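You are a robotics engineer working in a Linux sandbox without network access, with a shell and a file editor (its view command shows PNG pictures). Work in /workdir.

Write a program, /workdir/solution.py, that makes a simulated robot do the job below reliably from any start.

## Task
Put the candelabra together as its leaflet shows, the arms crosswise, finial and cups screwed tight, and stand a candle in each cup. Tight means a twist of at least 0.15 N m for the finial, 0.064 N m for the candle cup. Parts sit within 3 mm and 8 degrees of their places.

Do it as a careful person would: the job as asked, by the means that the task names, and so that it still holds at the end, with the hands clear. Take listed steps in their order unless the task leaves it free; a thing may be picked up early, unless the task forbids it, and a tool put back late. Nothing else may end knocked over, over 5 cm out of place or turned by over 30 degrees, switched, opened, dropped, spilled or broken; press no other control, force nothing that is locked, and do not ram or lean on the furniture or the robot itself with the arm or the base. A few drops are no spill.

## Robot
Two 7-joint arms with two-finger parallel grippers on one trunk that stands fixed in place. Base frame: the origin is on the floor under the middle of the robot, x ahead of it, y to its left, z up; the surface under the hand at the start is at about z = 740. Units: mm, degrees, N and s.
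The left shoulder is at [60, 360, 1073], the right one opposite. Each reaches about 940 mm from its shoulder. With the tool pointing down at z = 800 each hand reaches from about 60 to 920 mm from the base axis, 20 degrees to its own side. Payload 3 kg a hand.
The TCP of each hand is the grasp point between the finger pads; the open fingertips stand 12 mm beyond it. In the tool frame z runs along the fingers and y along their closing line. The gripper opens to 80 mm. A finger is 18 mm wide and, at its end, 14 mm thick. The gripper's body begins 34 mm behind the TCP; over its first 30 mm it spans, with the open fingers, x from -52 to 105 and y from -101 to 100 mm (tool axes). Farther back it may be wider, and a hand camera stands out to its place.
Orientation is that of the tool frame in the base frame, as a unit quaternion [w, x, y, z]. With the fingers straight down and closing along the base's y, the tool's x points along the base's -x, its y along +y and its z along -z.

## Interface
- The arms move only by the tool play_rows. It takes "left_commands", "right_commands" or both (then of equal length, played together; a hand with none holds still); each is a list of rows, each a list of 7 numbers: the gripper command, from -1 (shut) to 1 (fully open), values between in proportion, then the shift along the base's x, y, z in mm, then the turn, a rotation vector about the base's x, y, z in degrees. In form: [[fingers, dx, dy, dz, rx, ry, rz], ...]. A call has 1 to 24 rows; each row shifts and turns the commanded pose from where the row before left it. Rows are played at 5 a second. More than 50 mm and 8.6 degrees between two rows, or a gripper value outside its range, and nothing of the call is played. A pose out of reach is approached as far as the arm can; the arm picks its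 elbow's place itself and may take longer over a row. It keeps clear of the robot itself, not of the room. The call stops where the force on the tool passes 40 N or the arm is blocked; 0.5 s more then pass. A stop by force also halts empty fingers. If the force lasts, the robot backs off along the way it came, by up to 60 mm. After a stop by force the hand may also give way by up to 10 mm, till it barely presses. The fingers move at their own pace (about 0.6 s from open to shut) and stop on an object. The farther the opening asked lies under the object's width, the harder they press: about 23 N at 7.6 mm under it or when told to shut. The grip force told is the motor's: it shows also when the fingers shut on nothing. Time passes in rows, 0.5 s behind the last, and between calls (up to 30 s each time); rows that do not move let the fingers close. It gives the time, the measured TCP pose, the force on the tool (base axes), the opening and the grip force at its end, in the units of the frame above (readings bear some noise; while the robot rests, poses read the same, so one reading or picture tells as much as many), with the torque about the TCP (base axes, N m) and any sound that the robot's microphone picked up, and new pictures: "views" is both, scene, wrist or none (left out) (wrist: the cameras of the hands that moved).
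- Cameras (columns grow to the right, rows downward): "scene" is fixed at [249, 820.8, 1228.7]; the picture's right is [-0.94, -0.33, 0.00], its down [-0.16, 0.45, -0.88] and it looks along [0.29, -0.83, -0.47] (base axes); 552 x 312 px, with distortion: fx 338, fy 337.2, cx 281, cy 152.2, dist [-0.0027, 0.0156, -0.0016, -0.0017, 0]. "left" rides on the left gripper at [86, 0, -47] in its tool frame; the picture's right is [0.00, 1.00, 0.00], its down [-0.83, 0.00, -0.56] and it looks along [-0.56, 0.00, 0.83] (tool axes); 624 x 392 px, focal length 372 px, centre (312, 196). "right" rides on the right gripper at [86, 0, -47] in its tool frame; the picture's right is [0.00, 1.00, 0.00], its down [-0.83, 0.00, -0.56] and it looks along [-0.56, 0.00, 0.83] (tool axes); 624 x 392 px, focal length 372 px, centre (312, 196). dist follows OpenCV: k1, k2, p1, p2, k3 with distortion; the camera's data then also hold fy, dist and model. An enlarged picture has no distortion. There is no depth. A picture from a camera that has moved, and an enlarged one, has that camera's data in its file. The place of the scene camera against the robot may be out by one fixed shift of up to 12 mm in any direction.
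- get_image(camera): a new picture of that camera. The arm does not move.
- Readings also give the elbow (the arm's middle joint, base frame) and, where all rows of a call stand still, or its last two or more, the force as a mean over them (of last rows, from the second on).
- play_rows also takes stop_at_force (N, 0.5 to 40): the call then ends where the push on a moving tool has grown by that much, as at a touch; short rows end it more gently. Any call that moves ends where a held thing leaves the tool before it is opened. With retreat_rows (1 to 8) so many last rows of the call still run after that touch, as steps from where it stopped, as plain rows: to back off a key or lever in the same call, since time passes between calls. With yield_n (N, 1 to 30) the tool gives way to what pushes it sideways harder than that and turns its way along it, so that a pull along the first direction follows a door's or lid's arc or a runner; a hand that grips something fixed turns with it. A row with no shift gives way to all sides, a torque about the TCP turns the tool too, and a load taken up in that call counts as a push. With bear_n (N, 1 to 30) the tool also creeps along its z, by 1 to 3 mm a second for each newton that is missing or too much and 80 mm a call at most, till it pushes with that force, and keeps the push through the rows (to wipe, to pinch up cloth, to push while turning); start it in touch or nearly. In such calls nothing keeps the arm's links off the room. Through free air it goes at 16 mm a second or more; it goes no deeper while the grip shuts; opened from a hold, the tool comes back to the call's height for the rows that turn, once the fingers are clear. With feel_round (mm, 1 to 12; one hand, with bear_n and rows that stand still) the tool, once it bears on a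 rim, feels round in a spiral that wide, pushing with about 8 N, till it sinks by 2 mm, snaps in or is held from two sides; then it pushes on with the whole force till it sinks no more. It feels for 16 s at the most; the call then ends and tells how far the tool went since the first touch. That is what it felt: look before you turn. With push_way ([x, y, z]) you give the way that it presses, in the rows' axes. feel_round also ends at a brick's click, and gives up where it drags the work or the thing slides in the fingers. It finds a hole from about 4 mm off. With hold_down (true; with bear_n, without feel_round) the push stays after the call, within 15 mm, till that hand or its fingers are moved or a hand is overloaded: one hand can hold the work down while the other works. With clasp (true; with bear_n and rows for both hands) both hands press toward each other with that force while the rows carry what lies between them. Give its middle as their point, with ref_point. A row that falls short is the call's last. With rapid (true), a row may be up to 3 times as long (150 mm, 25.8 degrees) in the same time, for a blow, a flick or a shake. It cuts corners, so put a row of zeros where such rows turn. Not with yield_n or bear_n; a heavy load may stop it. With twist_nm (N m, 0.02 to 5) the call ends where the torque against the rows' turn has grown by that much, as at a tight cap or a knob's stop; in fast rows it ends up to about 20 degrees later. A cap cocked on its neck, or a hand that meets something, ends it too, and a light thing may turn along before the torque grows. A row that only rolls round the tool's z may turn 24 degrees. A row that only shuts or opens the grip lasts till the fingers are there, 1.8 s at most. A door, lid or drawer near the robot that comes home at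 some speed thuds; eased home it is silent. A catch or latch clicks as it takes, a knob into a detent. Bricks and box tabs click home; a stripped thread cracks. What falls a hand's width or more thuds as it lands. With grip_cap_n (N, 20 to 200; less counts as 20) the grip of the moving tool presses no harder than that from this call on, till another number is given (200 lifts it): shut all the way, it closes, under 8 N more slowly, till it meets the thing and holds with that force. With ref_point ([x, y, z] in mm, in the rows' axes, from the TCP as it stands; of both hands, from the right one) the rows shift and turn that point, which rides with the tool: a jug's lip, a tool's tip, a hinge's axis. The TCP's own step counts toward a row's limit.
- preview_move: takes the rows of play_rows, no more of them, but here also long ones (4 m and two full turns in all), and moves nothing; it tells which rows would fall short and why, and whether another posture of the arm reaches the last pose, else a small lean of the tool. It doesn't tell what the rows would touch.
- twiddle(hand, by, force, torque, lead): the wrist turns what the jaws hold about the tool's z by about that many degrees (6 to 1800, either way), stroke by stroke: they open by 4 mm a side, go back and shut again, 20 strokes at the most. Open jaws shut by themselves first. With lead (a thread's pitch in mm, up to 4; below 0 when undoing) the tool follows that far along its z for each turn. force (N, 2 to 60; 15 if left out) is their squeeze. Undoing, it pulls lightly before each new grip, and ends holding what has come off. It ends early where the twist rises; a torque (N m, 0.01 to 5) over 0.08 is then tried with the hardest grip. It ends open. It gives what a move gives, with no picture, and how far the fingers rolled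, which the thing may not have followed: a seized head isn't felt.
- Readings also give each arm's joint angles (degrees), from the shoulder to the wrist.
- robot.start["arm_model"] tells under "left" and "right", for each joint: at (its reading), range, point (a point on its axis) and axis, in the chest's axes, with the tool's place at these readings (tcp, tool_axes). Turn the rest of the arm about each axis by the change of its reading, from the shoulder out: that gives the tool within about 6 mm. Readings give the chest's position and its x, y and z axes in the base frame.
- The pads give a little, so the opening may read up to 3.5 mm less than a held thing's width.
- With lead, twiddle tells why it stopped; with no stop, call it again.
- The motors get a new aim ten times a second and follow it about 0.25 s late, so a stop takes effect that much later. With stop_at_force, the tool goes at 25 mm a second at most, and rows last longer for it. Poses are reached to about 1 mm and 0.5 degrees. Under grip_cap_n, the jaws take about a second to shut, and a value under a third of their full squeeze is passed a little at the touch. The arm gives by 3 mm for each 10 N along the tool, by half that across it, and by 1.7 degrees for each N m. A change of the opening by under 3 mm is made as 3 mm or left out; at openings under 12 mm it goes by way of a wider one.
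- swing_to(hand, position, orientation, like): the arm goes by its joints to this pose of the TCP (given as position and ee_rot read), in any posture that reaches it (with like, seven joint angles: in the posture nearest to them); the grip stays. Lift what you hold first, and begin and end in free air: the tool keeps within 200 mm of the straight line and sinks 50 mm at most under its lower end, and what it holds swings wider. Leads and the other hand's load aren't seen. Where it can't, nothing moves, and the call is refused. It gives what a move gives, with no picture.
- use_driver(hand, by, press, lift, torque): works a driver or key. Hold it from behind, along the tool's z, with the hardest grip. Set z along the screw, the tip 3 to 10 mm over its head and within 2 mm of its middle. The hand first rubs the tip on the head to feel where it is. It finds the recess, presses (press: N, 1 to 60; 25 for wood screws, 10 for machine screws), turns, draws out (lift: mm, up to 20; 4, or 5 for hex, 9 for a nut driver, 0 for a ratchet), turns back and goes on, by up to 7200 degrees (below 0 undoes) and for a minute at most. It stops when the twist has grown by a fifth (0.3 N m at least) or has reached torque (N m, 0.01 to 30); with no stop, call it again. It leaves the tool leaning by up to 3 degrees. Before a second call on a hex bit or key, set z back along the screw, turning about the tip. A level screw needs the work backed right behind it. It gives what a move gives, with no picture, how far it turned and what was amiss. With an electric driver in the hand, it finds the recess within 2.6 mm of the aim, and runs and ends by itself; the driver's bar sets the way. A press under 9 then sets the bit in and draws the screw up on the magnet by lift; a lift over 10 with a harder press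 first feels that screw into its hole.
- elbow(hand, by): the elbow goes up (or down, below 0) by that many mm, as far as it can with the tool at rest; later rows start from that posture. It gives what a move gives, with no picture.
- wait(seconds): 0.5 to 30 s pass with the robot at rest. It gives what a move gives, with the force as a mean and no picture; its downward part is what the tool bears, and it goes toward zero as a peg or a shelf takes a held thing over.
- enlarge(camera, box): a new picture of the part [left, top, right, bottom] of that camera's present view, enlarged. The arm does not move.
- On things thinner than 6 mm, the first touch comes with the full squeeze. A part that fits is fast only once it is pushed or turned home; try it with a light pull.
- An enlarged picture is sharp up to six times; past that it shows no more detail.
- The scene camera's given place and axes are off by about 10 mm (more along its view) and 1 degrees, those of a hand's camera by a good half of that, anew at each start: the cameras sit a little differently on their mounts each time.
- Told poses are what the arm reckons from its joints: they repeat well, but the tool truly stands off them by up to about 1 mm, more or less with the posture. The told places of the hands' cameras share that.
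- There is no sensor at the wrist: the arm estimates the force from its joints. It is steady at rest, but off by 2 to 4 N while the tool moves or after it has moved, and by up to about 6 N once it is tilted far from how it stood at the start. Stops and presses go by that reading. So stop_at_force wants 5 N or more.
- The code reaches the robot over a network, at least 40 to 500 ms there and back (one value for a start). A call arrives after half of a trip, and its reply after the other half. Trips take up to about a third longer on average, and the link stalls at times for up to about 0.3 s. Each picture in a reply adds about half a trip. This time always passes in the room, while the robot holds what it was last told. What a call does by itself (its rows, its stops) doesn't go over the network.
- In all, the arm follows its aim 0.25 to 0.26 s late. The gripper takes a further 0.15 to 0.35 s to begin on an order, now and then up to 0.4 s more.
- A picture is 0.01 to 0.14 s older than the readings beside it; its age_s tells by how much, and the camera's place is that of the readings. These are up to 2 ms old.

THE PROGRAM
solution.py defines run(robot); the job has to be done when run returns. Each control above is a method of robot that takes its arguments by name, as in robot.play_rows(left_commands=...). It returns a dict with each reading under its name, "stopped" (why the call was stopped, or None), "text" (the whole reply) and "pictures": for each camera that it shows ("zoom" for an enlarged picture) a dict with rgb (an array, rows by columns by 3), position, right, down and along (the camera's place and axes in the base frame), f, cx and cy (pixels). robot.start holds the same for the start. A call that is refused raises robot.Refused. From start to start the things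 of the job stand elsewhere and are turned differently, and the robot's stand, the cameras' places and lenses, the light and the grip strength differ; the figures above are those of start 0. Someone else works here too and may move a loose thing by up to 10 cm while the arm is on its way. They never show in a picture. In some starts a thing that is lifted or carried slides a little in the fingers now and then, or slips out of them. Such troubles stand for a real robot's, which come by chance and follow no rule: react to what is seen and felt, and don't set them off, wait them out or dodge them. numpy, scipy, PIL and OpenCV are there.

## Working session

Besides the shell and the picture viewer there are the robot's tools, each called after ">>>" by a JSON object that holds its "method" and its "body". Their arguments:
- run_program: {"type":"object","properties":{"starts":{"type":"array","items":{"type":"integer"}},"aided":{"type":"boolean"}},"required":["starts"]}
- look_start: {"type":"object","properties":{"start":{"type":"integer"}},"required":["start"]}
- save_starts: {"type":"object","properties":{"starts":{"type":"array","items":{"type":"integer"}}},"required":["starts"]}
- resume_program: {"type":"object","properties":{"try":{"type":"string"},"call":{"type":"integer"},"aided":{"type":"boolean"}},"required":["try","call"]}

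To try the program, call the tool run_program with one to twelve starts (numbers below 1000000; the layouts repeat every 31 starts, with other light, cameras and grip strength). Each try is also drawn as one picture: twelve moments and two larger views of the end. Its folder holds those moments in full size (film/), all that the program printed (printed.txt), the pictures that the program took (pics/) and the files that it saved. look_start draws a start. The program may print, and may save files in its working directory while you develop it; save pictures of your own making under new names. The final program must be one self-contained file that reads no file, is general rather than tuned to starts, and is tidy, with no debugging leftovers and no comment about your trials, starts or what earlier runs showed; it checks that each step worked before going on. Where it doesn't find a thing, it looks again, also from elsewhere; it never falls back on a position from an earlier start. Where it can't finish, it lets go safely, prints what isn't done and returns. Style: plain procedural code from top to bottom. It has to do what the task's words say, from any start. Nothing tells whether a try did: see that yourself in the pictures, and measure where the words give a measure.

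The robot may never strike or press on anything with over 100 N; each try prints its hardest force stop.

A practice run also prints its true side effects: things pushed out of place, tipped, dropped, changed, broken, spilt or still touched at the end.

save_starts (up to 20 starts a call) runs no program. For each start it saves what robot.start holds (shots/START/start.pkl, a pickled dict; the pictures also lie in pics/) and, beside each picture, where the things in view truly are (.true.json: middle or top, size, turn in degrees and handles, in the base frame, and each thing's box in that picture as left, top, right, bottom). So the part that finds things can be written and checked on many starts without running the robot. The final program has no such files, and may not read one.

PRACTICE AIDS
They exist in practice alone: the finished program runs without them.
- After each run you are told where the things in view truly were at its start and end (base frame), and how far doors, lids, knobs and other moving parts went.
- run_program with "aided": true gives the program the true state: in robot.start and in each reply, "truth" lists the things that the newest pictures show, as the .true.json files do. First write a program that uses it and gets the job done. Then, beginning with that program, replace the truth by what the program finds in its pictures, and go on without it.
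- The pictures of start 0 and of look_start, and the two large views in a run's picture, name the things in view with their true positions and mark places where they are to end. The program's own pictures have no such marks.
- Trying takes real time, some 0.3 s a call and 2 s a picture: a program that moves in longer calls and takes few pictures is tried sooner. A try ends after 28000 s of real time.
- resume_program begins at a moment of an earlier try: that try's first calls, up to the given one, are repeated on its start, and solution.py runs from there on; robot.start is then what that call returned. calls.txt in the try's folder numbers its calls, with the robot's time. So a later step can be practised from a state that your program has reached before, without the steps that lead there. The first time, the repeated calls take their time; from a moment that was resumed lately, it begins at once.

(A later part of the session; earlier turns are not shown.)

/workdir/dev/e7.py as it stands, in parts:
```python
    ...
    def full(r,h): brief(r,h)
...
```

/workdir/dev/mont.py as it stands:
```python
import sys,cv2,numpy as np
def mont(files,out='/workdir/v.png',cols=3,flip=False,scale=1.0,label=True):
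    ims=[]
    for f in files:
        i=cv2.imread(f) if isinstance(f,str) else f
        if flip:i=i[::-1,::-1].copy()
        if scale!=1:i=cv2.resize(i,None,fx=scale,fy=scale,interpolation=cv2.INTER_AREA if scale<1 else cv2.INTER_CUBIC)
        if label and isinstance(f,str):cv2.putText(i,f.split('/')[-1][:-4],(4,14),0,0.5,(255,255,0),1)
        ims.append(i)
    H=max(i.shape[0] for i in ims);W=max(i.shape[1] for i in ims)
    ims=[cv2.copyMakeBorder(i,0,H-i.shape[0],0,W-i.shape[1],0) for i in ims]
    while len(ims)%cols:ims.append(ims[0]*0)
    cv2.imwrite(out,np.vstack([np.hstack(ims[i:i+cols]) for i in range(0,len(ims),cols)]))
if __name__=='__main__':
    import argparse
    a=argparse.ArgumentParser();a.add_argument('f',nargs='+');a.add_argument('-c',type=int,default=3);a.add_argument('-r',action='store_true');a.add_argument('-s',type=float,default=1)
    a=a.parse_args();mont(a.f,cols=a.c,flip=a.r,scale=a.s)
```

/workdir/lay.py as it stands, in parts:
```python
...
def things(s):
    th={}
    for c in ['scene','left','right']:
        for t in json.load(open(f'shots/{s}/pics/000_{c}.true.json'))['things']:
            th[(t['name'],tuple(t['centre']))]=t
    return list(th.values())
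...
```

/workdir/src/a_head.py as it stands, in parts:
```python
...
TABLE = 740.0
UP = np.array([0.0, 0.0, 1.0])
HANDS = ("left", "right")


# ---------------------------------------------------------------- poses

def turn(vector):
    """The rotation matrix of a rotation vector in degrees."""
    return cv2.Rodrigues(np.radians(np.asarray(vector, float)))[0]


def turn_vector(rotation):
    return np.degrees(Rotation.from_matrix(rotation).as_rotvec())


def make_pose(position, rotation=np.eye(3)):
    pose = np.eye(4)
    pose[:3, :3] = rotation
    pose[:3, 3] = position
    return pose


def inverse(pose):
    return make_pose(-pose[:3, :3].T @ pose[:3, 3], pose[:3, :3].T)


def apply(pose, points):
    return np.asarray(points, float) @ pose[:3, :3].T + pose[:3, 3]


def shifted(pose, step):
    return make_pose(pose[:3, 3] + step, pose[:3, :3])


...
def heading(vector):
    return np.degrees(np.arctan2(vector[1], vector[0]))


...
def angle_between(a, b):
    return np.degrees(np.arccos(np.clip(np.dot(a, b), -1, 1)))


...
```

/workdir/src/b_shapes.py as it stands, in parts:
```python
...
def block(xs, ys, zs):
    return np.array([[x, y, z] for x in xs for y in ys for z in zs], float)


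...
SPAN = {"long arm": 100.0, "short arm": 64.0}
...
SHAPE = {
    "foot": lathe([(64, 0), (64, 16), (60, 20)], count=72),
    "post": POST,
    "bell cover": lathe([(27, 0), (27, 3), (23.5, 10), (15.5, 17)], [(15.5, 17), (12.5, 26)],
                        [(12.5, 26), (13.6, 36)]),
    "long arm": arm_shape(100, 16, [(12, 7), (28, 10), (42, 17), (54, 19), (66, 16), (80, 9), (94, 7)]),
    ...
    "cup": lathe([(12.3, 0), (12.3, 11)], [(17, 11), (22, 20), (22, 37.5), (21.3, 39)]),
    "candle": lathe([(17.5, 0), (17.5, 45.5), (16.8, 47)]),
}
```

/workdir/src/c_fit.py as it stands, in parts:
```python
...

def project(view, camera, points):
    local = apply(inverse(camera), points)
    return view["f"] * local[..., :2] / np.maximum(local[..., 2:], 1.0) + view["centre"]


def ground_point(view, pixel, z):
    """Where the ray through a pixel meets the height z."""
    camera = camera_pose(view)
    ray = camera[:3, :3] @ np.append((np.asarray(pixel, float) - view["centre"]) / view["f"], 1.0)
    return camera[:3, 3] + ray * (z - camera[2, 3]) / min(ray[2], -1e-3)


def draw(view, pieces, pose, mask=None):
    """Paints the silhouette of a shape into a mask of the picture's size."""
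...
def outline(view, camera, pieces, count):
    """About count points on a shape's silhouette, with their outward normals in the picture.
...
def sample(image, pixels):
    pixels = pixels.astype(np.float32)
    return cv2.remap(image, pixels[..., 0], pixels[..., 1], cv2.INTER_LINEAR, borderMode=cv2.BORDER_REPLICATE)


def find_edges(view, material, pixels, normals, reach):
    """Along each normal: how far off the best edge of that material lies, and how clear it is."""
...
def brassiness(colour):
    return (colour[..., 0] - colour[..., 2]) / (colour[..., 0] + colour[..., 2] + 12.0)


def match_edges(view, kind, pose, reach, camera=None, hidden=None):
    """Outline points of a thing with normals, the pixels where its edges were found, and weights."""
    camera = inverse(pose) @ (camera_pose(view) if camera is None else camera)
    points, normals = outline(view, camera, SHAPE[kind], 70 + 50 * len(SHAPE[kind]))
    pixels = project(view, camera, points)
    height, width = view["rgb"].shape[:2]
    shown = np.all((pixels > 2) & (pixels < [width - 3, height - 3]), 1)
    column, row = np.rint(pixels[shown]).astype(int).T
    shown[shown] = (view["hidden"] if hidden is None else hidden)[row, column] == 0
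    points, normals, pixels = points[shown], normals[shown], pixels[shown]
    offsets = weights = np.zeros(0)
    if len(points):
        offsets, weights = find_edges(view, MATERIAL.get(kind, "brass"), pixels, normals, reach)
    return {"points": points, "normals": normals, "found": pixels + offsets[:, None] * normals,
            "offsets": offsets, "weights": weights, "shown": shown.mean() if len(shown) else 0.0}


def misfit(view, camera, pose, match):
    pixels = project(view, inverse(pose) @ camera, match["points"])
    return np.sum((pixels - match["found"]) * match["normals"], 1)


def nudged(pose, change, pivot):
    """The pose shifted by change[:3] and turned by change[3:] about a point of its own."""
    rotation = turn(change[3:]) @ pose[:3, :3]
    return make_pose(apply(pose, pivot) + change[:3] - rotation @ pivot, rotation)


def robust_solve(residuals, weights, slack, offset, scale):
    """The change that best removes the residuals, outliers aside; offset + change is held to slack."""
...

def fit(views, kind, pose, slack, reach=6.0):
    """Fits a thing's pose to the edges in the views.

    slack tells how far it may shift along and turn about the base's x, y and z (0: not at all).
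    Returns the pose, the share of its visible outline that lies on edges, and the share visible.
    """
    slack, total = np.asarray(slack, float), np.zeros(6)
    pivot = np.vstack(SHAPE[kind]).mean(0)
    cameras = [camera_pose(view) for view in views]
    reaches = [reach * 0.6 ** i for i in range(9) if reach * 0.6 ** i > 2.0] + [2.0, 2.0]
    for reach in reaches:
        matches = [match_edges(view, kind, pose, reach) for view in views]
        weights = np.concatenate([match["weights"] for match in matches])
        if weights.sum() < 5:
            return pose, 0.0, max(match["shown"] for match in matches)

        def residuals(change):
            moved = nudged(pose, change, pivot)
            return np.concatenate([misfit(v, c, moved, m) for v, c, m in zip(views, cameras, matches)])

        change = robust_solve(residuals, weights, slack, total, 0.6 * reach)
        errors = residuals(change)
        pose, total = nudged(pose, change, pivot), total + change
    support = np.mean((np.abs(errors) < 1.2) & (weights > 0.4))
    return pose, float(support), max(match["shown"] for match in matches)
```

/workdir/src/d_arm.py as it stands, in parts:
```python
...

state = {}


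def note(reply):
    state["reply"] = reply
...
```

View /workdir/v.png

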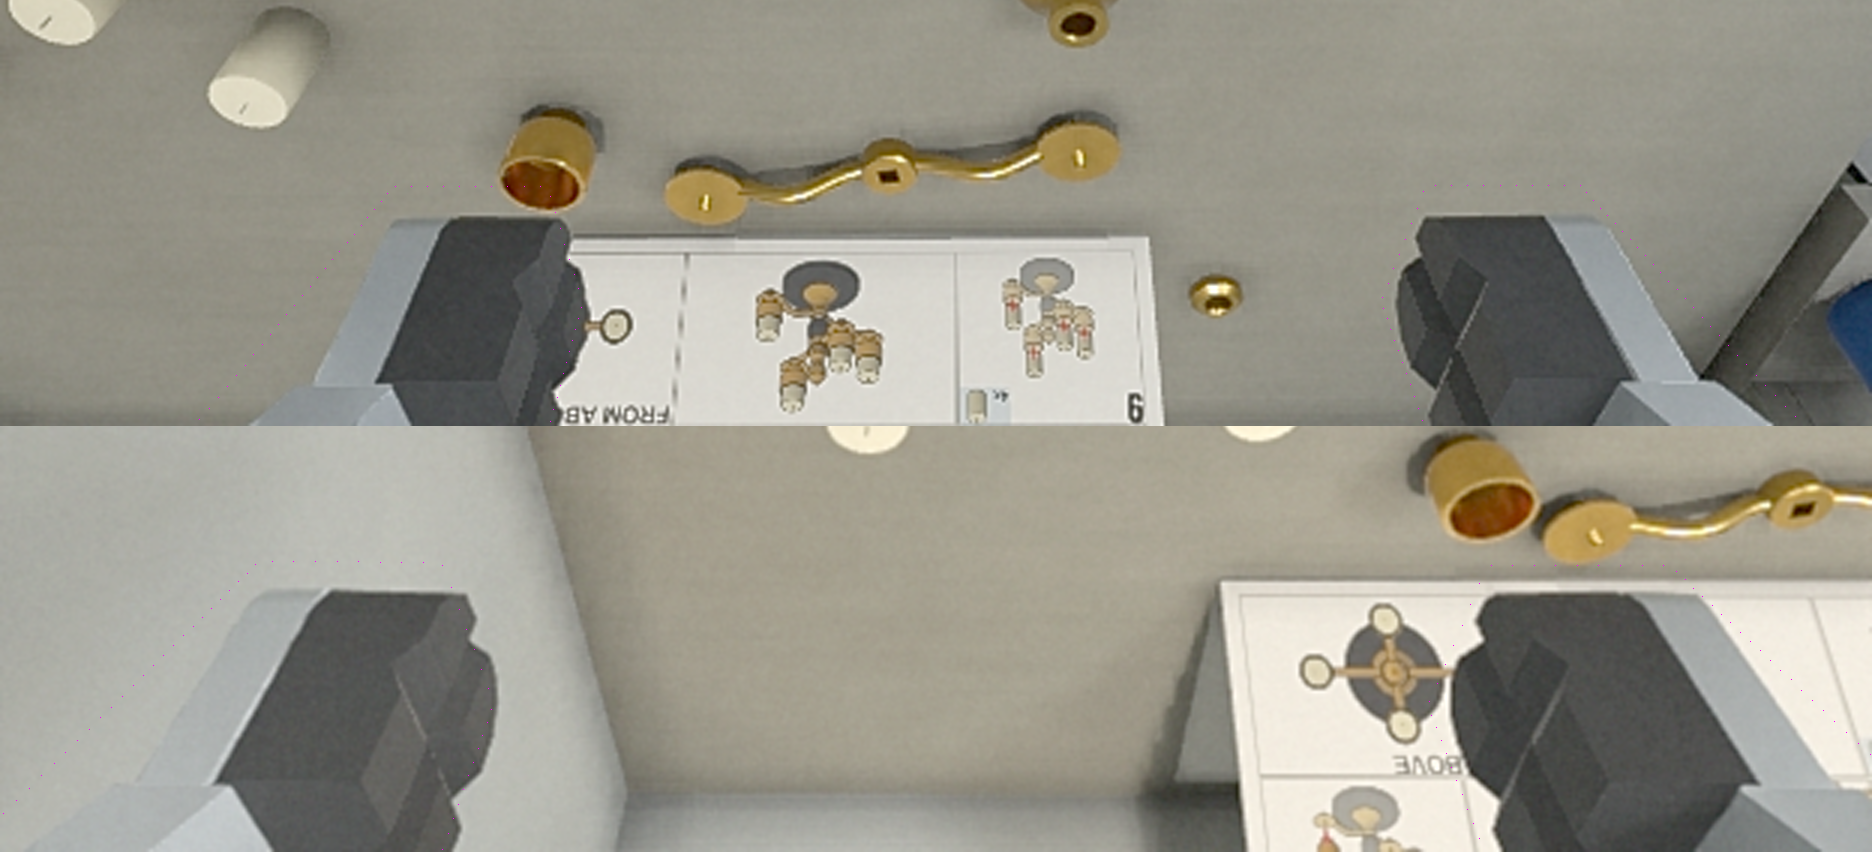

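```bash
cd /workdir; cat >> src/b_shapes.py <<'E'
CORNERS = {kind: np.vstack(pieces) for kind, pieces in SHAPE.items()}
HEIGHT = {kind: corners[:, 2].max() for kind, corners in CORNERS.items()}
RADIUS = {kind: np.hypot(corners[:, 0], corners[:, 1]).max() for kind, corners in CORNERS.items()}
MATERIAL = {"foot": "dark", "bead": "dark", "candle": "wax", "leaflet": "wax"}
COUNT = {"foot": 1, "bell cover": 1, "long arm": 1, "bead": 1, "short arm": 1, "collar": 1, "finial": 1,
         "cup": 4, "candle": 4}
TILTS = {"bell cover": (0, 112, 180), "bead": (0, 90), "finial": (0, 90), "cup": (0, 90, 180), "candle": (0, 90)}


def finger_shape(opening, margin):
    inner = opening / 2 - 3 - margin
    return [np.vstack([block((-9 - margin, 9 + margin), (side * inner, side * (opening / 2 + thick + margin)), (z,))
                       for thick, z in ((14, 10.5 + margin), (26, -34))]) for side in (-1, 1)]


def middle(kind, pose):
    return apply(pose, [0, 0, HEIGHT[kind] / 2])


def tilt(pose):
    return angle_between(pose[:3, 2], UP)


def grounded(kind, pose):
    """The pose raised or lowered till the thing touches the table."""
    return shifted(pose, UP * (TABLE - apply(pose, CORNERS[kind])[:, 2].min()))


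def resting(kind, spot, yaw=0.0, lean=0.0):
    """The pose on the table with the middle over spot, the axis leaning toward yaw."""
    rotation = turn([0, 0, yaw]) @ turn([0, lean, 0])
    return grounded(kind, make_pose([*spot[:2], TABLE] - rotation[:, 2] * HEIGHT[kind] / 2, rotation))
E
python3 - <<'E'
s=open('/workdir/src/b_shapes.py').read()
s=s.replace('''(16.8, 47)]),
}''','''(16.8, 47)]),
    "leaflet": [np.vstack([block((0,), (-210, 210), (0, 5)), block((125,), (-210, 210), (262,))])],
}''')
open('/workdir/src/b_shapes.py','w').write(s)
s=open('/workdir/src/a_head.py').read()
s=s.replace('''HANDS = ("left", "right")
''','''HANDS = ("left", "right")

state = {}
''')
open('/workdir/src/a_head.py','w').write(s)
s=open('/workdir/src/d_arm.py').read()
s=s.replace('''
state = {}

''','\n')
open('/workdir/src/d_arm.py','w').write(s)

s=open('/workdir/src/c_fit.py').read()
s=s.replace('''def project(view, camera, points):''','''def camera_pose(view):
    return view["told"] @ state["mount"][view["hand"]]


def project(view, camera, points):''')
s=s.replace('''    """Where the ray through a pixel meets the height z."""
    camera = camera_pose(view)
    ray = camera[:3, :3] @ np.append((np.asarray(pixel, float) - view["centre"]) / view["f"], 1.0)
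    return camera[:3, 3] + ray * (z - camera[2, 3]) / min(ray[2], -1e-3)
''','''    """Where the rays through pixels meet the height z."""
    camera = camera_pose(view)
    rays = (np.asarray(pixel, float) - view["centre"]) / view["f"] @ camera[:3, :2].T + camera[:3, 2]
    return camera[:3, 3] + rays * (z - camera[2, 3]) / np.minimum(rays[..., 2:], -1e-3)
''')
i=s.index('def match_edges'); j=s.index('def misfit')
s=s[:i]+'''def match_edges(view, kind, pose, reach):
    """Outline points of a thing with normals, the pixels where its edges were found, and weights."""
    camera = inverse(pose) @ camera_pose(view)
    points, normals = outline(view, camera, SHAPE[kind], min(70 + 40 * len(SHAPE[kind]), 400))
    pixels = project(view, camera, points)
    height, width = view["hidden"].shape
    shown = np.all((pixels > 2) & (pixels < [width - 3, height - 3]), 1)
    column, row = np.rint(pixels[shown]).astype(int).T
    shown[shown] = view["hidden"][row, column] == 0
    points, normals, pixels = points[shown], normals[shown], pixels[shown]
    offsets = weights = np.zeros(0)
    if len(points):
        offsets, weights = find_edges(view, MATERIAL.get(kind, "brass"), pixels, normals, reach)
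    return {"points": points, "normals": normals, "found": pixels + offsets[:, None] * normals,
            "weights": weights, "shown": shown.mean() if len(shown) else 0.0}


'''+s[j:]
i=s.index('def fit(')
s=s[:i]+'''def narrowing(reach):
    return [reach * 0.6 ** i for i in range(9) if reach * 0.6 ** i > 2.0] + [2.0, 2.0]


def fit(views, kind, pose, slack, reach=6.0):
    """Fits a thing's pose to the edges in the views.

    slack tells how far it may shift along and turn about the base's x, y and z; 0 is not at all,
    and None for z keeps it on the table. Returns the pose, the share of its visible outline that
    lies on edges, and the largest share that one view shows.
    """
    on_table = slack[2] is None
    slack, total = np.array([value or 0.0 for value in slack]), np.zeros(6)
    cameras = [camera_pose(view) for view in views]

    def moved(change):
        result = nudged(pose, change, UP * HEIGHT[kind] / 2)
        return grounded(kind, result) if on_table else result

    def residuals(change):
        result = moved(change)
        return np.concatenate([misfit(v, c, result, m) for v, c, m in zip(views, cameras, matches)])

    for width in narrowing(reach):
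        matches = [match_edges(view, kind, pose, width) for view in views]
        weights = np.concatenate([match["weights"] for match in matches])
        shown = max(match["shown"] for match in matches)
        if weights.sum() < 8:
            return pose, 0.0, shown
        change = robust_solve(residuals, weights, slack, total, 0.6 * width)
        errors = residuals(change)
        pose, total = moved(change), total + change
    return pose, float(np.mean((np.abs(errors) < 1.2) & (weights > 0.4))), shown


def table_slack(kind, pose):
    """How a thing that rests on the table can be off."""
    lying = 45 < tilt(pose) < 150
    return [30, 30, None, 8 * lying, 8 * lying, 20 * (lying or kind in SPAN or kind in ("post", "leaflet"))]


def masked(view, skip=None):
    """The view with the fingers and all known things but one marked as hidden."""
    hidden = draw(view, finger_shape(view["opening"], state["doubt"]), view["tool"])
    for thing in state["things"]:
        backdrop = thing["kind"] in ("foot", "leaflet") and skip is not None and skip["kind"] not in MATERIAL
        if thing is not skip and not backdrop:
            held = state["held"].get(view["hand"]) is thing
            draw(view, SHAPE[thing["kind"]], view["tool"] @ thing["grip"] if held else thing["pose"], hidden)
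    return dict(view, hidden=cv2.dilate(hidden, np.ones((5, 5), np.uint8)))


def in_sight(view, kind, pose):
    pixels = project(view, camera_pose(view), apply(pose, CORNERS[kind][::7]))
    return np.mean(np.all((pixels > 0) & (pixels < view["rgb"].shape[1::-1]), 1)) > 0.3


def calibrate(views, things, reach):
    """Adjusts how the cameras sit on the hands together with the places of the things."""
    pairs = [(masked(view, thing), i) for view in views for i, thing in enumerate(things)
             if in_sight(view, thing["kind"], thing["pose"])]
    slack = np.concatenate([[8, 8, 8, 0.6, 0.6, 0.6] * 2]
                           + [np.multiply(table_slack(t["kind"], t["pose"])[5] > 0, [0, 0, 0, 0, 0, 20]) + [30, 30, 0, 0, 0, 0]
                              for t in things])
    total = np.zeros(len(slack))

    def adjusted(change):
        change = change.reshape(-1, 6)
        mounts = {hand: nudged(state["mount"][hand], step, np.zeros(3)) for hand, step in zip(HANDS, change)}
        return mounts, [nudged(t["pose"], step, np.zeros(3)) if step.any() else t["pose"] for t, step in zip(things, change[2:])]

    def residuals(change):
        mounts, poses = adjusted(change)
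        return np.concatenate([misfit(view, view["told"] @ mounts[view["hand"]], poses[i], match)
                               for (view, i), match in zip(pairs, matches)])

    for width in narrowing(reach):
        matches = [match_edges(view, things[i]["kind"], things[i]["pose"], width) for view, i in pairs]
        change = robust_solve(residuals, np.concatenate([match["weights"] for match in matches]), slack, total, 0.6 * width)
        state["mount"], poses = adjusted(change)
        total += change
        for thing, pose in zip(things, poses):
            thing["pose"] = pose
'''
open('/workdir/src/c_fit.py','w').write(s)
E
cat > src/e_find.py <<'E'


# ---------------------------------------------------------------- finding things

def from_above(view, image, xs, ys, z):
    """An image laid onto the plane at height z, rows along x; NaN where that is not shown."""
    grid = np.stack([*np.meshgrid(xs, ys, indexing="ij"), np.full((len(xs), len(ys)), z)], -1)
    pixels = project(view, camera_pose(view), grid)
    shown = np.all((pixels > 0) & (pixels < np.subtract(image.shape[1::-1], 1)), -1)
    flat = sample(image, pixels)
    flat[~shown | (sample(view["hidden"], pixels) > 0)] = np.nan
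    return flat


def find_room(views):
    """Notes the table's edges, where it meets the bluer wall and floor, and the leaflet."""
    xs, ys = np.arange(200.0, 1100.0, 4), np.arange(-800.0, 800.0, 4)
    views = [masked(view) for view in views]
    layers = np.ma.masked_invalid([from_above(view, view["rgb"], xs, ys, TABLE) for view in views])
    top = np.ma.median(layers, axis=0)
    light = np.log(top.mean(2) + 5)
    plain = (np.ma.where((brassiness(top) > -0.06) & (light > 3.4), 1.0, -1.0)).filled(0)
    across = np.cumsum(plain[(xs > 400) & (xs < 740)].sum(0))
    along = np.cumsum(plain[:, np.abs(ys) < 350].sum(1)[xs < 500][::-1])
    state["table"] = {"right": ys[np.argmin(across)], "left": ys[np.argmax(across)],
                      "front": xs[xs < 500][::-1][np.argmax(along)]}
    white = (light > np.ma.median(light) + 0.25).filled(False).astype(float)
    band = ndimage.uniform_filter(white, (6, 105))
    rise = (np.roll(band, -3, 0) - np.roll(band, 3, 0)) * (np.abs(ys) < 300)
    row, column = np.unravel_index(np.argmax(rise[10:-10]), rise[10:-10].shape)
    if rise[row + 10, column] > 0.4:
        pose = make_pose([xs[row + 10], ys[column], TABLE])
        state["things"].append({"kind": "leaflet", "fixed": True,
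                                "pose": fit(views, "leaflet", pose, table_slack("leaflet", pose), 12)[0]})


def on_table(spot, margin=0.0):
    table = state["table"]
    return table["front"] + margin < spot[0] < 1050 - margin and table["right"] + margin < spot[1] < table["left"] - margin


def rests(kind, yaw, upset):
    """The ways a thing may rest, as (yaw, lean); all but the finial stand upright unless upset."""
    leans = TILTS.get(kind, (0,)) if upset or kind == "finial" else (0,)
    return [(yaw + step, lean) for lean in leans for step in (range(0, 360, 45) if 0 < lean < 180 else (0,))]


def brass_guesses(view, kinds, upset):
    """For each patch of brass, the kinds and poses whose silhouettes cover it best."""
    shown = view["hidden"] == 0
    smooth = cv2.GaussianBlur(view["rgb"], (0, 0), 0.8)
    brass = brassiness(smooth) > np.where(smooth[..., 0] > 190, 0.13, 0.24)
    labels, _ = ndimage.label(ndimage.binary_fill_holes(cv2.morphologyEx(brass.astype(np.uint8), cv2.MORPH_CLOSE, np.ones((3, 3)))) & shown)
    guesses = []
    for label in np.flatnonzero(np.bincount(labels.ravel())[1:] > 90) + 1:
        patch = labels == label
        spots = ground_point(view, np.argwhere(patch)[:, ::-1], TABLE + 14)[:, :2]
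        centre = spots.mean(0)
        if not on_table(centre, -20):
            continue
        spread, axes = np.linalg.eigh(np.cov(spots.T))
        tried = []
        for kind in kinds:
            if (kind in SPAN) != (spread[1] > 36 ** 2):
                continue
            for yaw, lean in rests(kind, heading(axes[:, 1]), upset):
                pose = resting(kind, centre, yaw, lean)
                for _ in range(2):
                    cover = (draw(view, SHAPE[kind], pose) > 0) & shown
                    overlap = np.count_nonzero(cover & patch) / np.count_nonzero(cover | patch)
                    if overlap < 0.2:
                        break
                    pose = shifted(pose, [*centre - ground_point(view, np.argwhere(cover)[:, ::-1], TABLE + 14)[:, :2].mean(0), 0])
                tried.append((overlap, kind, pose))
        tried.sort(key=lambda entry: -entry[0])
        guesses += [(kind, pose) for overlap, kind, pose in tried[:3] if overlap > max(0.5, tried[0][0] - 0.08)]
    return guesses


def plain_guesses(view, kind, upset):
    """Places that are lighter (for wax) or darker than their surroundings at the thing's size."""
    step = 8.0 if kind == "foot" else 3.0
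    xs, ys = np.arange(240.0, 1040.0, step), np.arange(-720.0, 640.0, step)
    light = np.log(view["rgb"].mean(2) + 8) * (1 if kind == "candle" else -1)
    light[brassiness(view["rgb"]) > 0.24] = np.nan
    flat = from_above(view, light, xs, ys, TABLE + (14 if kind == "foot" else 0.6 * HEIGHT[kind]))
    known = np.isfinite(flat).astype(np.float32)
    flat = np.nan_to_num(flat)

    def blurred(size):
        weight = cv2.GaussianBlur(known, (0, 0), size / step)
        return cv2.GaussianBlur(flat, (0, 0), size / step) / (weight + 1e-4), weight

    (inner, weight), (outer, _) = blurred(0.55 * RADIUS[kind]), blurred(1.2 * RADIUS[kind])
    contrast = (inner - outer) * (weight > 0.4)
    peaks = np.argwhere((contrast > 0.05) & (contrast == ndimage.maximum_filter(contrast, int(1.6 * RADIUS[kind] / step))))
    spots = [(xs[i], ys[j]) for i, j in sorted(peaks, key=lambda peak: -contrast[tuple(peak)]) if on_table((xs[i], ys[j]))]
    return [(kind, resting(kind, spot, yaw, lean)) for spot in spots[:COUNT[kind] + 2]
            for yaw, lean in rests(kind, 0, upset) if yaw < 180]


def same_place(kind, pose, other_kind, other_pose):
    limit = 30 if kind in SPAN or other_kind in SPAN else 0.75 * (RADIUS[kind] + RADIUS[other_kind])
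    return np.linalg.norm((middle(kind, pose) - middle(other_kind, other_pose))[:2]) < limit


def search(views, wanted, upset):
    """Looks for things that are not known yet; wanted tells how many of each kind. Returns those found."""
    views = [masked(view) for view in views]
    sightings = []
    for number, view in enumerate(views):
        guesses = brass_guesses(view, [kind for kind in wanted if kind not in MATERIAL], upset)
        guesses += [guess for kind in wanted if kind in MATERIAL for guess in plain_guesses(view, kind, upset)]
        for kind, pose in guesses:
            pose, support, shown = fit([view], kind, pose, table_slack(kind, pose), 14 if kind == "foot" else 7)
            if support > 0.5 and shown > 0.4:
                sightings.append((support ** 3 * shown, number, kind, pose))
    ranked = []
    for score, _, kind, pose in sightings:
        votes = np.zeros(len(views))
        for other_score, number, other_kind, other_pose in sightings:
            if other_kind == kind and same_place(kind, pose, kind, other_pose) and abs(tilt(pose) - tilt(other_pose)) < 30:
                votes[number] = max(votes[number], other_score)
        ranked.append((votes.sum() + 0.1 * score, kind, pose))
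    found = []
    for score, kind, pose in sorted(ranked, key=lambda entry: -entry[0]):
        taken = any(same_place(kind, pose, thing["kind"], thing["pose"]) for thing in found)
        if score > 0.3 and not taken and sum(thing["kind"] == kind for thing in found) < wanted[kind]:
            found.append({"kind": kind, "pose": pose, "fixed": False, "score": score})
    return found
E
cat > dev/vis.py <<'E'
import sys,json,glob,os,time
sys.path.insert(0,'/workdir')
for n in sorted(glob.glob('/workdir/src/[a-y]_*.py')): exec(compile(open(n).read(),n,'exec'))
from mont import mont
CAM=make_pose([86,0,-47],np.array([[0,1,0],[-0.8261,0,-0.5635],[-0.5635,0,0.8261]]).T)
def reset():
    state.clear(); state.update(mount={h:np.eye(4) for h in HANDS},things=[],held={},doubt=9.0)
def load(f,hand,gain=1,opening=80):
    d=json.load(open(f+'.json')); rgb=cv2.imread(f+'.png')[...,::-1].astype('f4')*np.float32(gain)
    R=np.array([d['right'],d['down'],d['along']]).T; u,_,vt=np.linalg.svd(R)
    told=make_pose(d['position'],u@vt)
    return dict(rgb=np.ascontiguousarray(rgb),told=told,tool=told@inverse(CAM),opening=opening,f=d['f'],centre=np.array([d['cx'],d['cy']])-0.5,hand=hand,hidden=np.zeros(rgb.shape[:2],np.uint8),name=f)
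def run_views(folder):
    g={h:100/np.median(load(f'{folder}/pics/000_{h}',h)['rgb'][:280].reshape(-1,3),0) for h in HANDS}
    fs=sorted(glob.glob(f'{folder}/pics/*_left.png')+glob.glob(f'{folder}/pics/*_right.png'))
    return [load(f[:-4],h,g[h]) for f in fs for h in [f[:-4].split('_')[-1]]]
def overlay(view,items,k=1):
    im=cv2.resize(view['rgb'][...,::-1].clip(0,255).astype('u1'),None,fx=k,fy=k,interpolation=cv2.INTER_CUBIC)
    for kind,pose in items:
        cam=inverse(pose)@camera_pose(view)
        p,n=outline(view,cam,SHAPE[kind],max(600,150*len(SHAPE[kind])))
        for u,v in (project(view,cam,p)+0.5)*k-0.5:
            if 0<=u<im.shape[1]-1 and 0<=v<im.shape[0]-1: im[int(round(v)),int(round(u))]=(255,0,255)
    return im
NAME={'candelabra foot':'foot','black bead':'bead','candle cup':'cup','votive candle':'candle','candelabra leaflet':'leaflet'}
def truth(s):
    th={}
    for c in ['scene','left','right']:
        for t in json.load(open(f'/workdir/shots/{s}/pics/000_{c}.true.json'))['things']:
            th[(t['name'],tuple(t['centre']))]=dict(t,kind=NAME.get(t['name'],t['name']))
    return list(th.values())
reset()
E
cat > dev/t3.py <<'E'
from vis import *
for s in map(int,sys.argv[1:]):
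    reset();V=run_views(f'/workdir/runs/011_start{s}');t0=time.process_time()
    find_room(V);t1=time.process_time()
    F=search(V,COUNT,False);state['things']+=F;t2=time.process_time()
    calibrate(V,F,14);t3=time.process_time();state['doubt']=1.5
    T=truth(s)
    print('==',s,state['table'],len(F),np.round([t1-t0,t2-t1,t3-t2],1),[(state['mount'][h][:3,3].round(1),turn_vector(state['mount'][h][:3,:3]).round(2)) for h in HANDS])
    out=[]
    for t in state['things']:
        c=middle(t['kind'],t['pose']);m=[u for u in T if u['kind']==t['kind']]
        d=min([c[:2]-u['centre'][:2] for u in m],key=np.linalg.norm) if m else np.array([np.nan]*2)
        _,sup,sh=fit([masked(v,t) for v in V],t['kind'],t['pose'],table_slack(t['kind'],t['pose']),2)
        out.append(f"{t['kind'][:5]} {t.get('score',0):.1f} {sup:.2f} ({d[0]:.1f},{d[1]:.1f})")
    print('   ',' | '.join(out))
mont([overlay(v,[(t['kind'],t['pose']) for t in state['things']]) for v in V],flip=True)
E
cd dev; python3 t3.py 0 1
```

```text
== 0 {'right': np.float64(-600.0), 'left': np.float64(540.0), 'front': np.float64(264.0)} 15 [0.3 2.6 2.1] [(array([ -3.8,  -2.4, -10.7]), array([-0.26, -0.21,  0.15])), (array([-1.7,  7.4,  6.4]), array([-0.2 , -0.11, -0.17]))]
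    leafl 0.0 0.62 (nan,nan) | bell  7.0 0.96 (-0.2,-0.2) | finia 5.7 0.89 (-0.5,-0.5) | colla 3.8 0.94 (0.4,-0.9) | foot 3.4 0.86 (0.9,-1.0) | cup 3.4 0.77 (0.2,-1.2) | cup 3.3 0.74 (-0.1,-1.9) | cup 3.2 0.78 (-0.2,-0.3) | bead 2.5 0.82 (-0.3,-0.7) | candl 2.1 0.63 (-0.0,-1.2) | long  1.7 0.84 (0.0,-1.0) | candl 1.5 0.59 (0.4,-1.1) | candl 1.4 0.78 (1.0,-1.8) | short 1.1 0.92 (0.1,-0.3) | candl 1.0 0.67 (1.4,-1.3) | cup 0.4 0.70 (-0.5,-0.8)
== 1 {'right': np.float64(-596.0), 'left': np.float64(540.0), 'front': np.float64(260.0)} 15 [0.2 2.6 2.1] [(array([-2. ,  5.2, -4. ]), array([ 0.09, -0.09, -0.48])), (array([ 1.6,  7.2, -5.9]), array([-0.25, -0.37,  0.34]))]
    leafl 0.0 0.65 (-99.3,4.9) | finia 6.7 0.37 (0.4,-6.5) | colla 6.2 0.86 (-1.2,0.0) | bell  4.1 0.90 (-1.6,0.1) | cup 2.6 0.79 (-1.7,-1.2) | cup 2.5 0.74 (-0.9,-0.9) | candl 2.4 0.67 (-1.3,-1.1) | short 2.1 0.89 (-1.3,-0.5) | long  1.7 0.89 (-1.0,-0.3) | bead 1.6 0.89 (-1.0,0.9) | cup 1.5 0.81 (-2.4,-1.3) | cup 1.4 0.87 (-1.2,-1.6) | foot 1.1 0.73 (-1.1,-1.0) | candl 0.9 0.65 (-0.3,-1.2) | candl 0.6 0.60 (-0.8,-0.8) | candl 0.5 0.81 (-0.7,-1.1)/workdir/src/e_find.py:21: RuntimeWarning: divide by zero encountered in log
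  light = np.log(top.mean(2) + 5)
```

```bash
cd /workdir/dev; python3 t3.py 2 3 4 5 6 7 8 9 10 11 2>/dev/null | sed 's/np.float64//g; s/array//g'
```

```text
== 2 {'right': (-612.0), 'left': (536.0), 'front': (264.0)} 15 [0.3 2.6 2.1] [(([ -3.5,   6.4, -12.5]), ([ 0.34, -0.1 ,  0.24])), (([ 1.3, -0.3, 10.9]), ([0.01, 0.12, 0.11]))]
    leafl 0.0 0.64 (-94.9,1.6) | bell  5.7 0.99 (-1.0,-0.8) | finia 4.4 0.86 (-0.7,-1.6) | colla 3.2 0.98 (-0.5,-0.4) | cup 2.7 0.71 (-1.5,-2.0) | cup 2.5 0.78 (-1.5,-0.2) | short 2.4 0.89 (-0.6,-1.3) | candl 2.0 0.61 (-0.4,-1.3) | foot 1.5 0.82 (-0.0,-1.4) | cup 1.5 0.71 (-2.1,-1.3) | bead 1.3 0.87 (-0.6,-0.7) | cup 1.0 0.71 (-1.2,-0.4) | candl 0.9 0.71 (-0.4,-1.2) | candl 0.8 0.58 (-0.5,-1.1) | long  0.8 0.83 (-0.8,-1.1) | candl 0.5 0.57 (-0.0,-1.4)
== 3 {'right': (-592.0), 'left': (540.0), 'front': (260.0)} 15 [0.2 2.3 1.9] [(([ 3.1, -0.9,  0.9]), ([-0.33,  0.19,  0.01])), (([-4.9,  8.3, -7.5]), ([0.06, 0.4 , 0.09]))]
    leafl 0.0 0.61 (nan,nan) | bell  7.2 0.99 (0.9,0.5) | short 4.2 0.90 (0.9,-0.0) | colla 3.6 0.92 (1.5,-0.1) | bead 3.4 0.86 (1.0,0.2) | foot 2.3 0.68 (1.6,0.1) | finia 1.9 0.85 (1.2,-0.5) | long  1.6 0.91 (0.5,-0.1) | cup 1.6 0.76 (0.8,-0.0) | cup 1.5 0.80 (0.9,-0.5) | cup 1.4 0.78 (0.5,-0.3) | candl 1.1 0.60 (1.3,0.7) | cup 0.7 0.86 (0.6,0.4) | candl 0.6 0.59 (1.1,0.4) | candl 0.4 0.76 (1.7,0.1) | candl 0.4 0.60 (0.8,0.9)
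== 4 {'right': (-604.0), 'left': (532.0), 'front': (296.0)} 15 [0.2 2.6 2.2] [(([ 7.5, -5.7, -4.8]), ([-0.63,  0.04, -0.21])), (([-1.4,  0.5, 14. ]), ([-0.12, -0.4 , -0.11]))]
    leafl 0.0 0.34 (nan,nan) | bell  5.0 0.95 (-1.6,0.2) | colla 4.9 0.93 (-1.3,0.0) | finia 4.3 0.91 (-1.5,-0.6) | cup 4.2 0.78 (-2.2,-0.4) | short 4.1 0.88 (-1.7,-0.5) | bead 3.7 0.65 (-1.3,0.0) | cup 2.9 0.75 (-1.9,-0.8) | foot 2.7 0.62 (-0.9,-0.6) | cup 2.4 0.81 (-2.1,-0.5) | cup 2.4 0.78 (-2.5,-1.2) | long  1.9 0.80 (-1.3,0.3) | candl 1.6 0.63 (-1.4,0.2) | candl 1.3 0.55 (-1.0,-0.1) | candl 0.7 0.85 (-1.2,-1.2) | candl 0.6 0.65 (-1.1,-1.0)
== 5 {'right': (-604.0), 'left': (540.0), 'front': (224.0)} 14 [0.2 2.3 1.9] [(([ 1.3, -2.9, -4.6]), ([ 0.33, -0.37,  0.22])), (([-2.7, -1.7, 15.5]), ([ 0.08, -0.54, -0.1 ]))]
    leafl 0.0 0.48 (nan,nan) | finia 6.4 0.90 (-1.2,-0.9) | colla 5.1 0.92 (-1.5,-0.6) | foot 4.3 0.69 (-0.3,-1.8) | bell  3.7 0.93 (-1.4,-1.0) | cup 2.5 0.81 (-1.9,-1.4) | bead 2.5 0.79 (-1.7,-1.1) | cup 2.2 0.85 (-1.3,-2.0) | short 1.9 0.96 (-2.1,-0.7) | long  1.9 0.84 (-1.8,-1.1) | cup 1.7 0.59 (-1.7,-2.6) | candl 1.2 0.62 (-1.6,-1.0) | candl 1.1 0.54 (-1.3,-1.4) | candl 1.0 0.60 (-0.5,-1.2) | cup 0.9 0.71 (-1.7,-1.7)
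== 6 {'right': (-600.0), 'left': (544.0), 'front': (304.0)} 15 [0.3 2.8 2.3] [(([-5.2, -1.7,  3. ]), ([-0.27, -0.19,  0.54])), (([-6.8,  1.5,  3.4]), ([ 0.07, -0.14,  0.39]))]
    leafl 0.0 0.37 (nan,nan) | finia 7.2 0.85 (0.8,-1.6) | foot 5.6 0.73 (2.5,-1.9) | bead 5.3 0.74 (0.7,-1.9) | colla 4.8 0.92 (0.7,-1.6) | cup 4.8 0.82 (1.6,-2.2) | cup 3.5 0.79 (1.1,-2.4) | bell  3.4 0.96 (0.4,-1.7) | cup 3.3 0.81 (1.6,-2.9) | cup 2.5 0.79 (0.5,-2.2) | short 1.7 0.83 (-0.2,-2.1) | candl 1.4 0.58 (1.5,-2.0) | long  1.1 0.80 (0.5,-2.0) | candl 0.9 0.51 (0.7,-2.2) | candl 0.8 0.56 (2.4,-1.8) | candl 0.3 0.15 (33.1,0.4)
== 7 {'right': (-596.0), 'left': (532.0), 'front': (248.0)} 15 [0.2 2.8 2.3] [(([ 1.4,  0.8, -4.9]), ([0.35, 0.61, 0.01])), (([-3.2, -5.4, -3.1]), ([-0.1 , -0.03, -0.52]))]
    leafl 0.0 0.56 (nan,nan) | colla 6.5 0.93 (2.1,-0.1) | short 5.9 0.91 (1.4,-0.9) | bell  5.7 0.98 (1.0,-0.6) | cup 5.5 0.82 (1.1,-1.0) | cup 5.0 0.82 (1.3,-0.8) | cup 4.6 0.75 (1.3,-1.1) | foot 4.0 0.75 (1.9,-1.1) | finia 3.9 0.92 (1.4,-0.4) | cup 3.7 0.82 (0.5,-0.5) | bead 3.1 0.86 (1.5,-0.5) | candl 2.2 0.64 (1.3,-1.0) | long  1.5 0.79 (1.8,-0.0) | candl 1.4 0.72 (0.8,-0.9) | candl 1.2 0.60 (1.4,-0.0) | candl 0.9 0.58 (0.9,-1.1)
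== 8 {'right': (-648.0), 'left': (480.0), 'front': (200.0)} 13 [0.3 2.7 1.8] [(([ 8.4, -1. , -3.3]), ([-0.49,  0.09, -0.23])), (([-0.3,  9.7,  0.2]), ([-0.42, -0.13,  0.5 ]))]
    leafl 0.0 0.71 (-97.3,0.9) | finia 5.1 0.88 (-1.1,-1.2) | bell  4.9 0.98 (-1.4,-0.6) | colla 4.8 0.93 (-1.1,-1.1) | short 3.6 0.87 (-0.5,-1.5) | cup 2.5 0.76 (-1.1,-1.7) | cup 2.3 0.75 (-1.3,-1.6) | candl 2.2 0.68 (-0.9,-2.1) | candl 2.0 0.67 (-0.7,-2.2) | bead 1.9 0.82 (-1.0,-0.8) | candl 1.9 0.66 (-0.7,-1.3) | foot 1.6 0.74 (-0.3,-1.8) | cup 1.5 0.85 (-1.9,-1.9) | cup 1.4 0.64 (-0.3,-2.1)
== 9 {'right': (-592.0), 'left': (528.0), 'front': (264.0)} 14 [0.3 2.6 2. ] [(([  6.8,   5. , -16.5]), ([ 0.16, -0.38,  0.11])), (([ -4.9,   1.5, -13.1]), ([0.13, 0.05, 0.25]))]
    leafl 0.0 0.75 (nan,nan) | colla 5.4 0.90 (0.4,-0.9) | finia 5.3 0.88 (-0.0,-0.7) | bell  5.1 0.93 (-0.2,-0.7) | short 2.2 0.88 (0.6,-0.8) | bead 2.1 0.82 (0.5,-0.7) | candl 1.3 0.61 (0.7,-1.1) | cup 1.2 0.79 (0.1,-0.1) | cup 1.1 0.83 (-0.1,-0.5) | candl 0.9 0.58 (0.8,-1.1) | candl 0.8 0.64 (1.2,-0.6) | candl 0.6 0.58 (1.1,-1.1) | long  0.6 0.89 (0.6,-1.0) | cup 0.6 0.62 (0.6,-1.1) | cup 0.3 0.84 (1.4,-0.7)
== 10 {'right': (-600.0), 'left': (544.0), 'front': (264.0)} 15 [0.3 2.6 2. ] [(([-2. , -0.7,  6.9]), ([-0.11, -0.05, -0.52])), (([ -1.6,  -7.3, -14.4]), ([-0.07,  0.13,  0.44]))]
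    leafl 0.0 0.62 (-86.3,-1.0) | bell  3.5 0.99 (1.7,-1.5) | colla 3.3 0.87 (1.2,-1.1) | bead 3.2 0.82 (1.1,-1.2) | foot 3.2 0.64 (1.4,-1.2) | cup 2.7 0.75 (0.9,-1.8) | short 2.5 0.86 (0.8,-1.8) | cup 2.3 0.79 (1.5,-1.1) | finia 1.9 0.89 (1.1,-0.5) | cup 1.8 0.81 (1.0,-0.9) | cup 1.5 0.85 (1.4,-1.0) | long  1.1 0.73 (1.6,-1.6) | candl 1.0 0.71 (2.8,-1.8) | candl 0.7 0.68 (2.1,-1.7) | candl 0.5 0.50 (2.2,-0.7) | candl 0.5 0.56 (1.3,-1.3)
== 11 {'right': (-644.0), 'left': (488.0), 'front': (200.0)} 15 [0.2 2.2 1.8] [(([ 1.3, -1.9, -5.1]), ([-0.6 ,  0.59, -0.04])), (([-2.4,  0.7, -2.8]), ([ 0.42, -0.67,  0.37]))]
    leafl 0.0 0.43 (nan,nan) | bell  5.6 0.97 (-2.0,-0.4) | colla 5.2 0.93 (-1.7,0.2) | finia 4.6 0.89 (-2.0,0.2) | short 3.1 0.93 (-1.6,-0.2) | cup 3.0 0.84 (-1.6,-0.8) | foot 2.9 0.70 (-0.7,-0.1) | cup 2.9 0.79 (-2.0,-0.2) | candl 1.8 1.00 (-1.3,-0.6) | cup 1.6 0.84 (-1.9,-0.1) | cup 1.6 0.85 (-2.9,0.5) | bead 1.5 0.79 (-1.4,-0.1) | candl 1.4 0.71 (-1.7,-0.7) | candl 1.3 0.59 (-2.1,-0.3) | long  0.9 0.88 (-1.1,0.1) | candl 0.3 0.56 (-1.2,-0.5)
```

View /workdir/v.png

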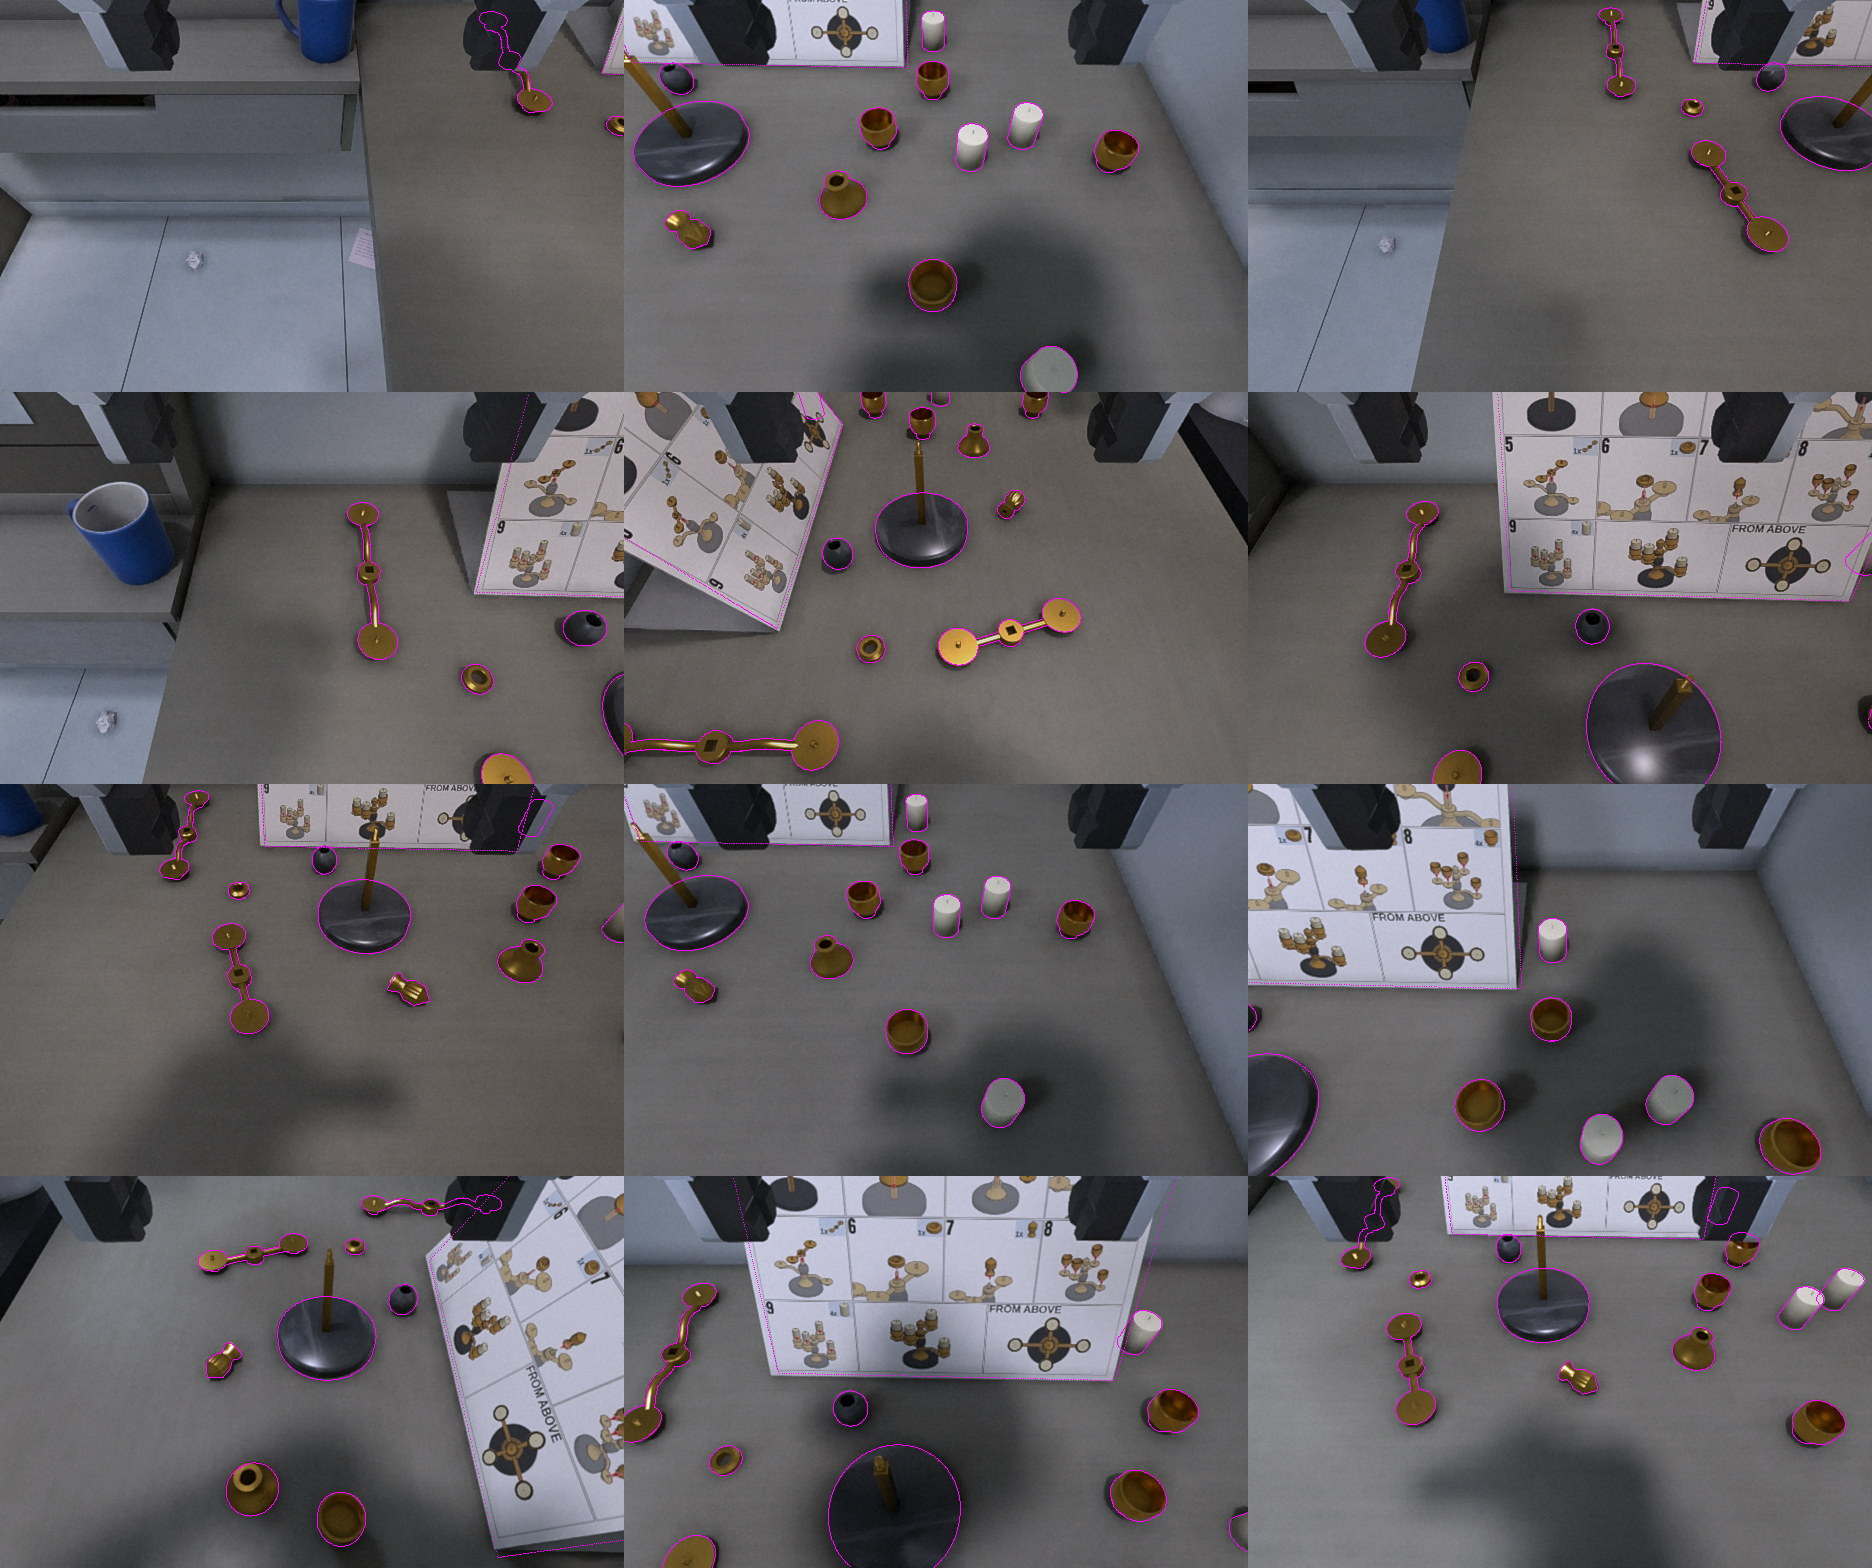

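```bash
cd /workdir/dev; cat > t4.py <<'E'
from vis import *
ims=[]
for s in (5,6,9):
    reset();V=run_views(f'/workdir/runs/011_start{s}');find_room(V)
    F=search(V,COUNT,False);state['things']+=F;calibrate(V,F,14);state['doubt']=1.5
    for kind,n in(('candle',14),('bead',5),('cup',5)):
      k=0
      for u in truth(s):
        if u['kind']!=kind: continue
        t=min([t for t in F if t['kind']==kind],key=lambda t:np.linalg.norm(t['pose'][:2,3]-u['centre'][:2]))
        p=t['pose'] if np.linalg.norm(t['pose'][:2,3]-u['centre'][:2])<5 else resting(kind,u['centre'])
        for v in V:
            c=project(v,camera_pose(v),middle(kind,p)).astype(int)
            if 38<c[0]<586 and 38<c[1]<290 and k<n:
                k+=1
                im=cv2.resize(v['rgb'][...,::-1].clip(0,255).astype('u1'),None,fx=3,fy=3,interpolation=cv2.INTER_CUBIC)
                m=match_edges(v,kind,p,3)
                px=project(v,inverse(p)@camera_pose(v),m['points'])
                for a,b,w in zip(px,m['found'],m['weights']):
                    a=((a+.5)*3).astype(int);b=((b+.5)*3).astype(int)
                    im[a[1],a[0]]=(255,0,255)
                    if w>.4: im[b[1]%1176,b[0]%1872]=(0,255,0)
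                ims.append(im[(c[1]-38)*3:(c[1]+38)*3,(c[0]-38)*3:(c[0]+38)*3])
mont(ims,cols=8,flip=True)
E
python3 t4.py 2>/dev/null
```

```text
(no output)
```

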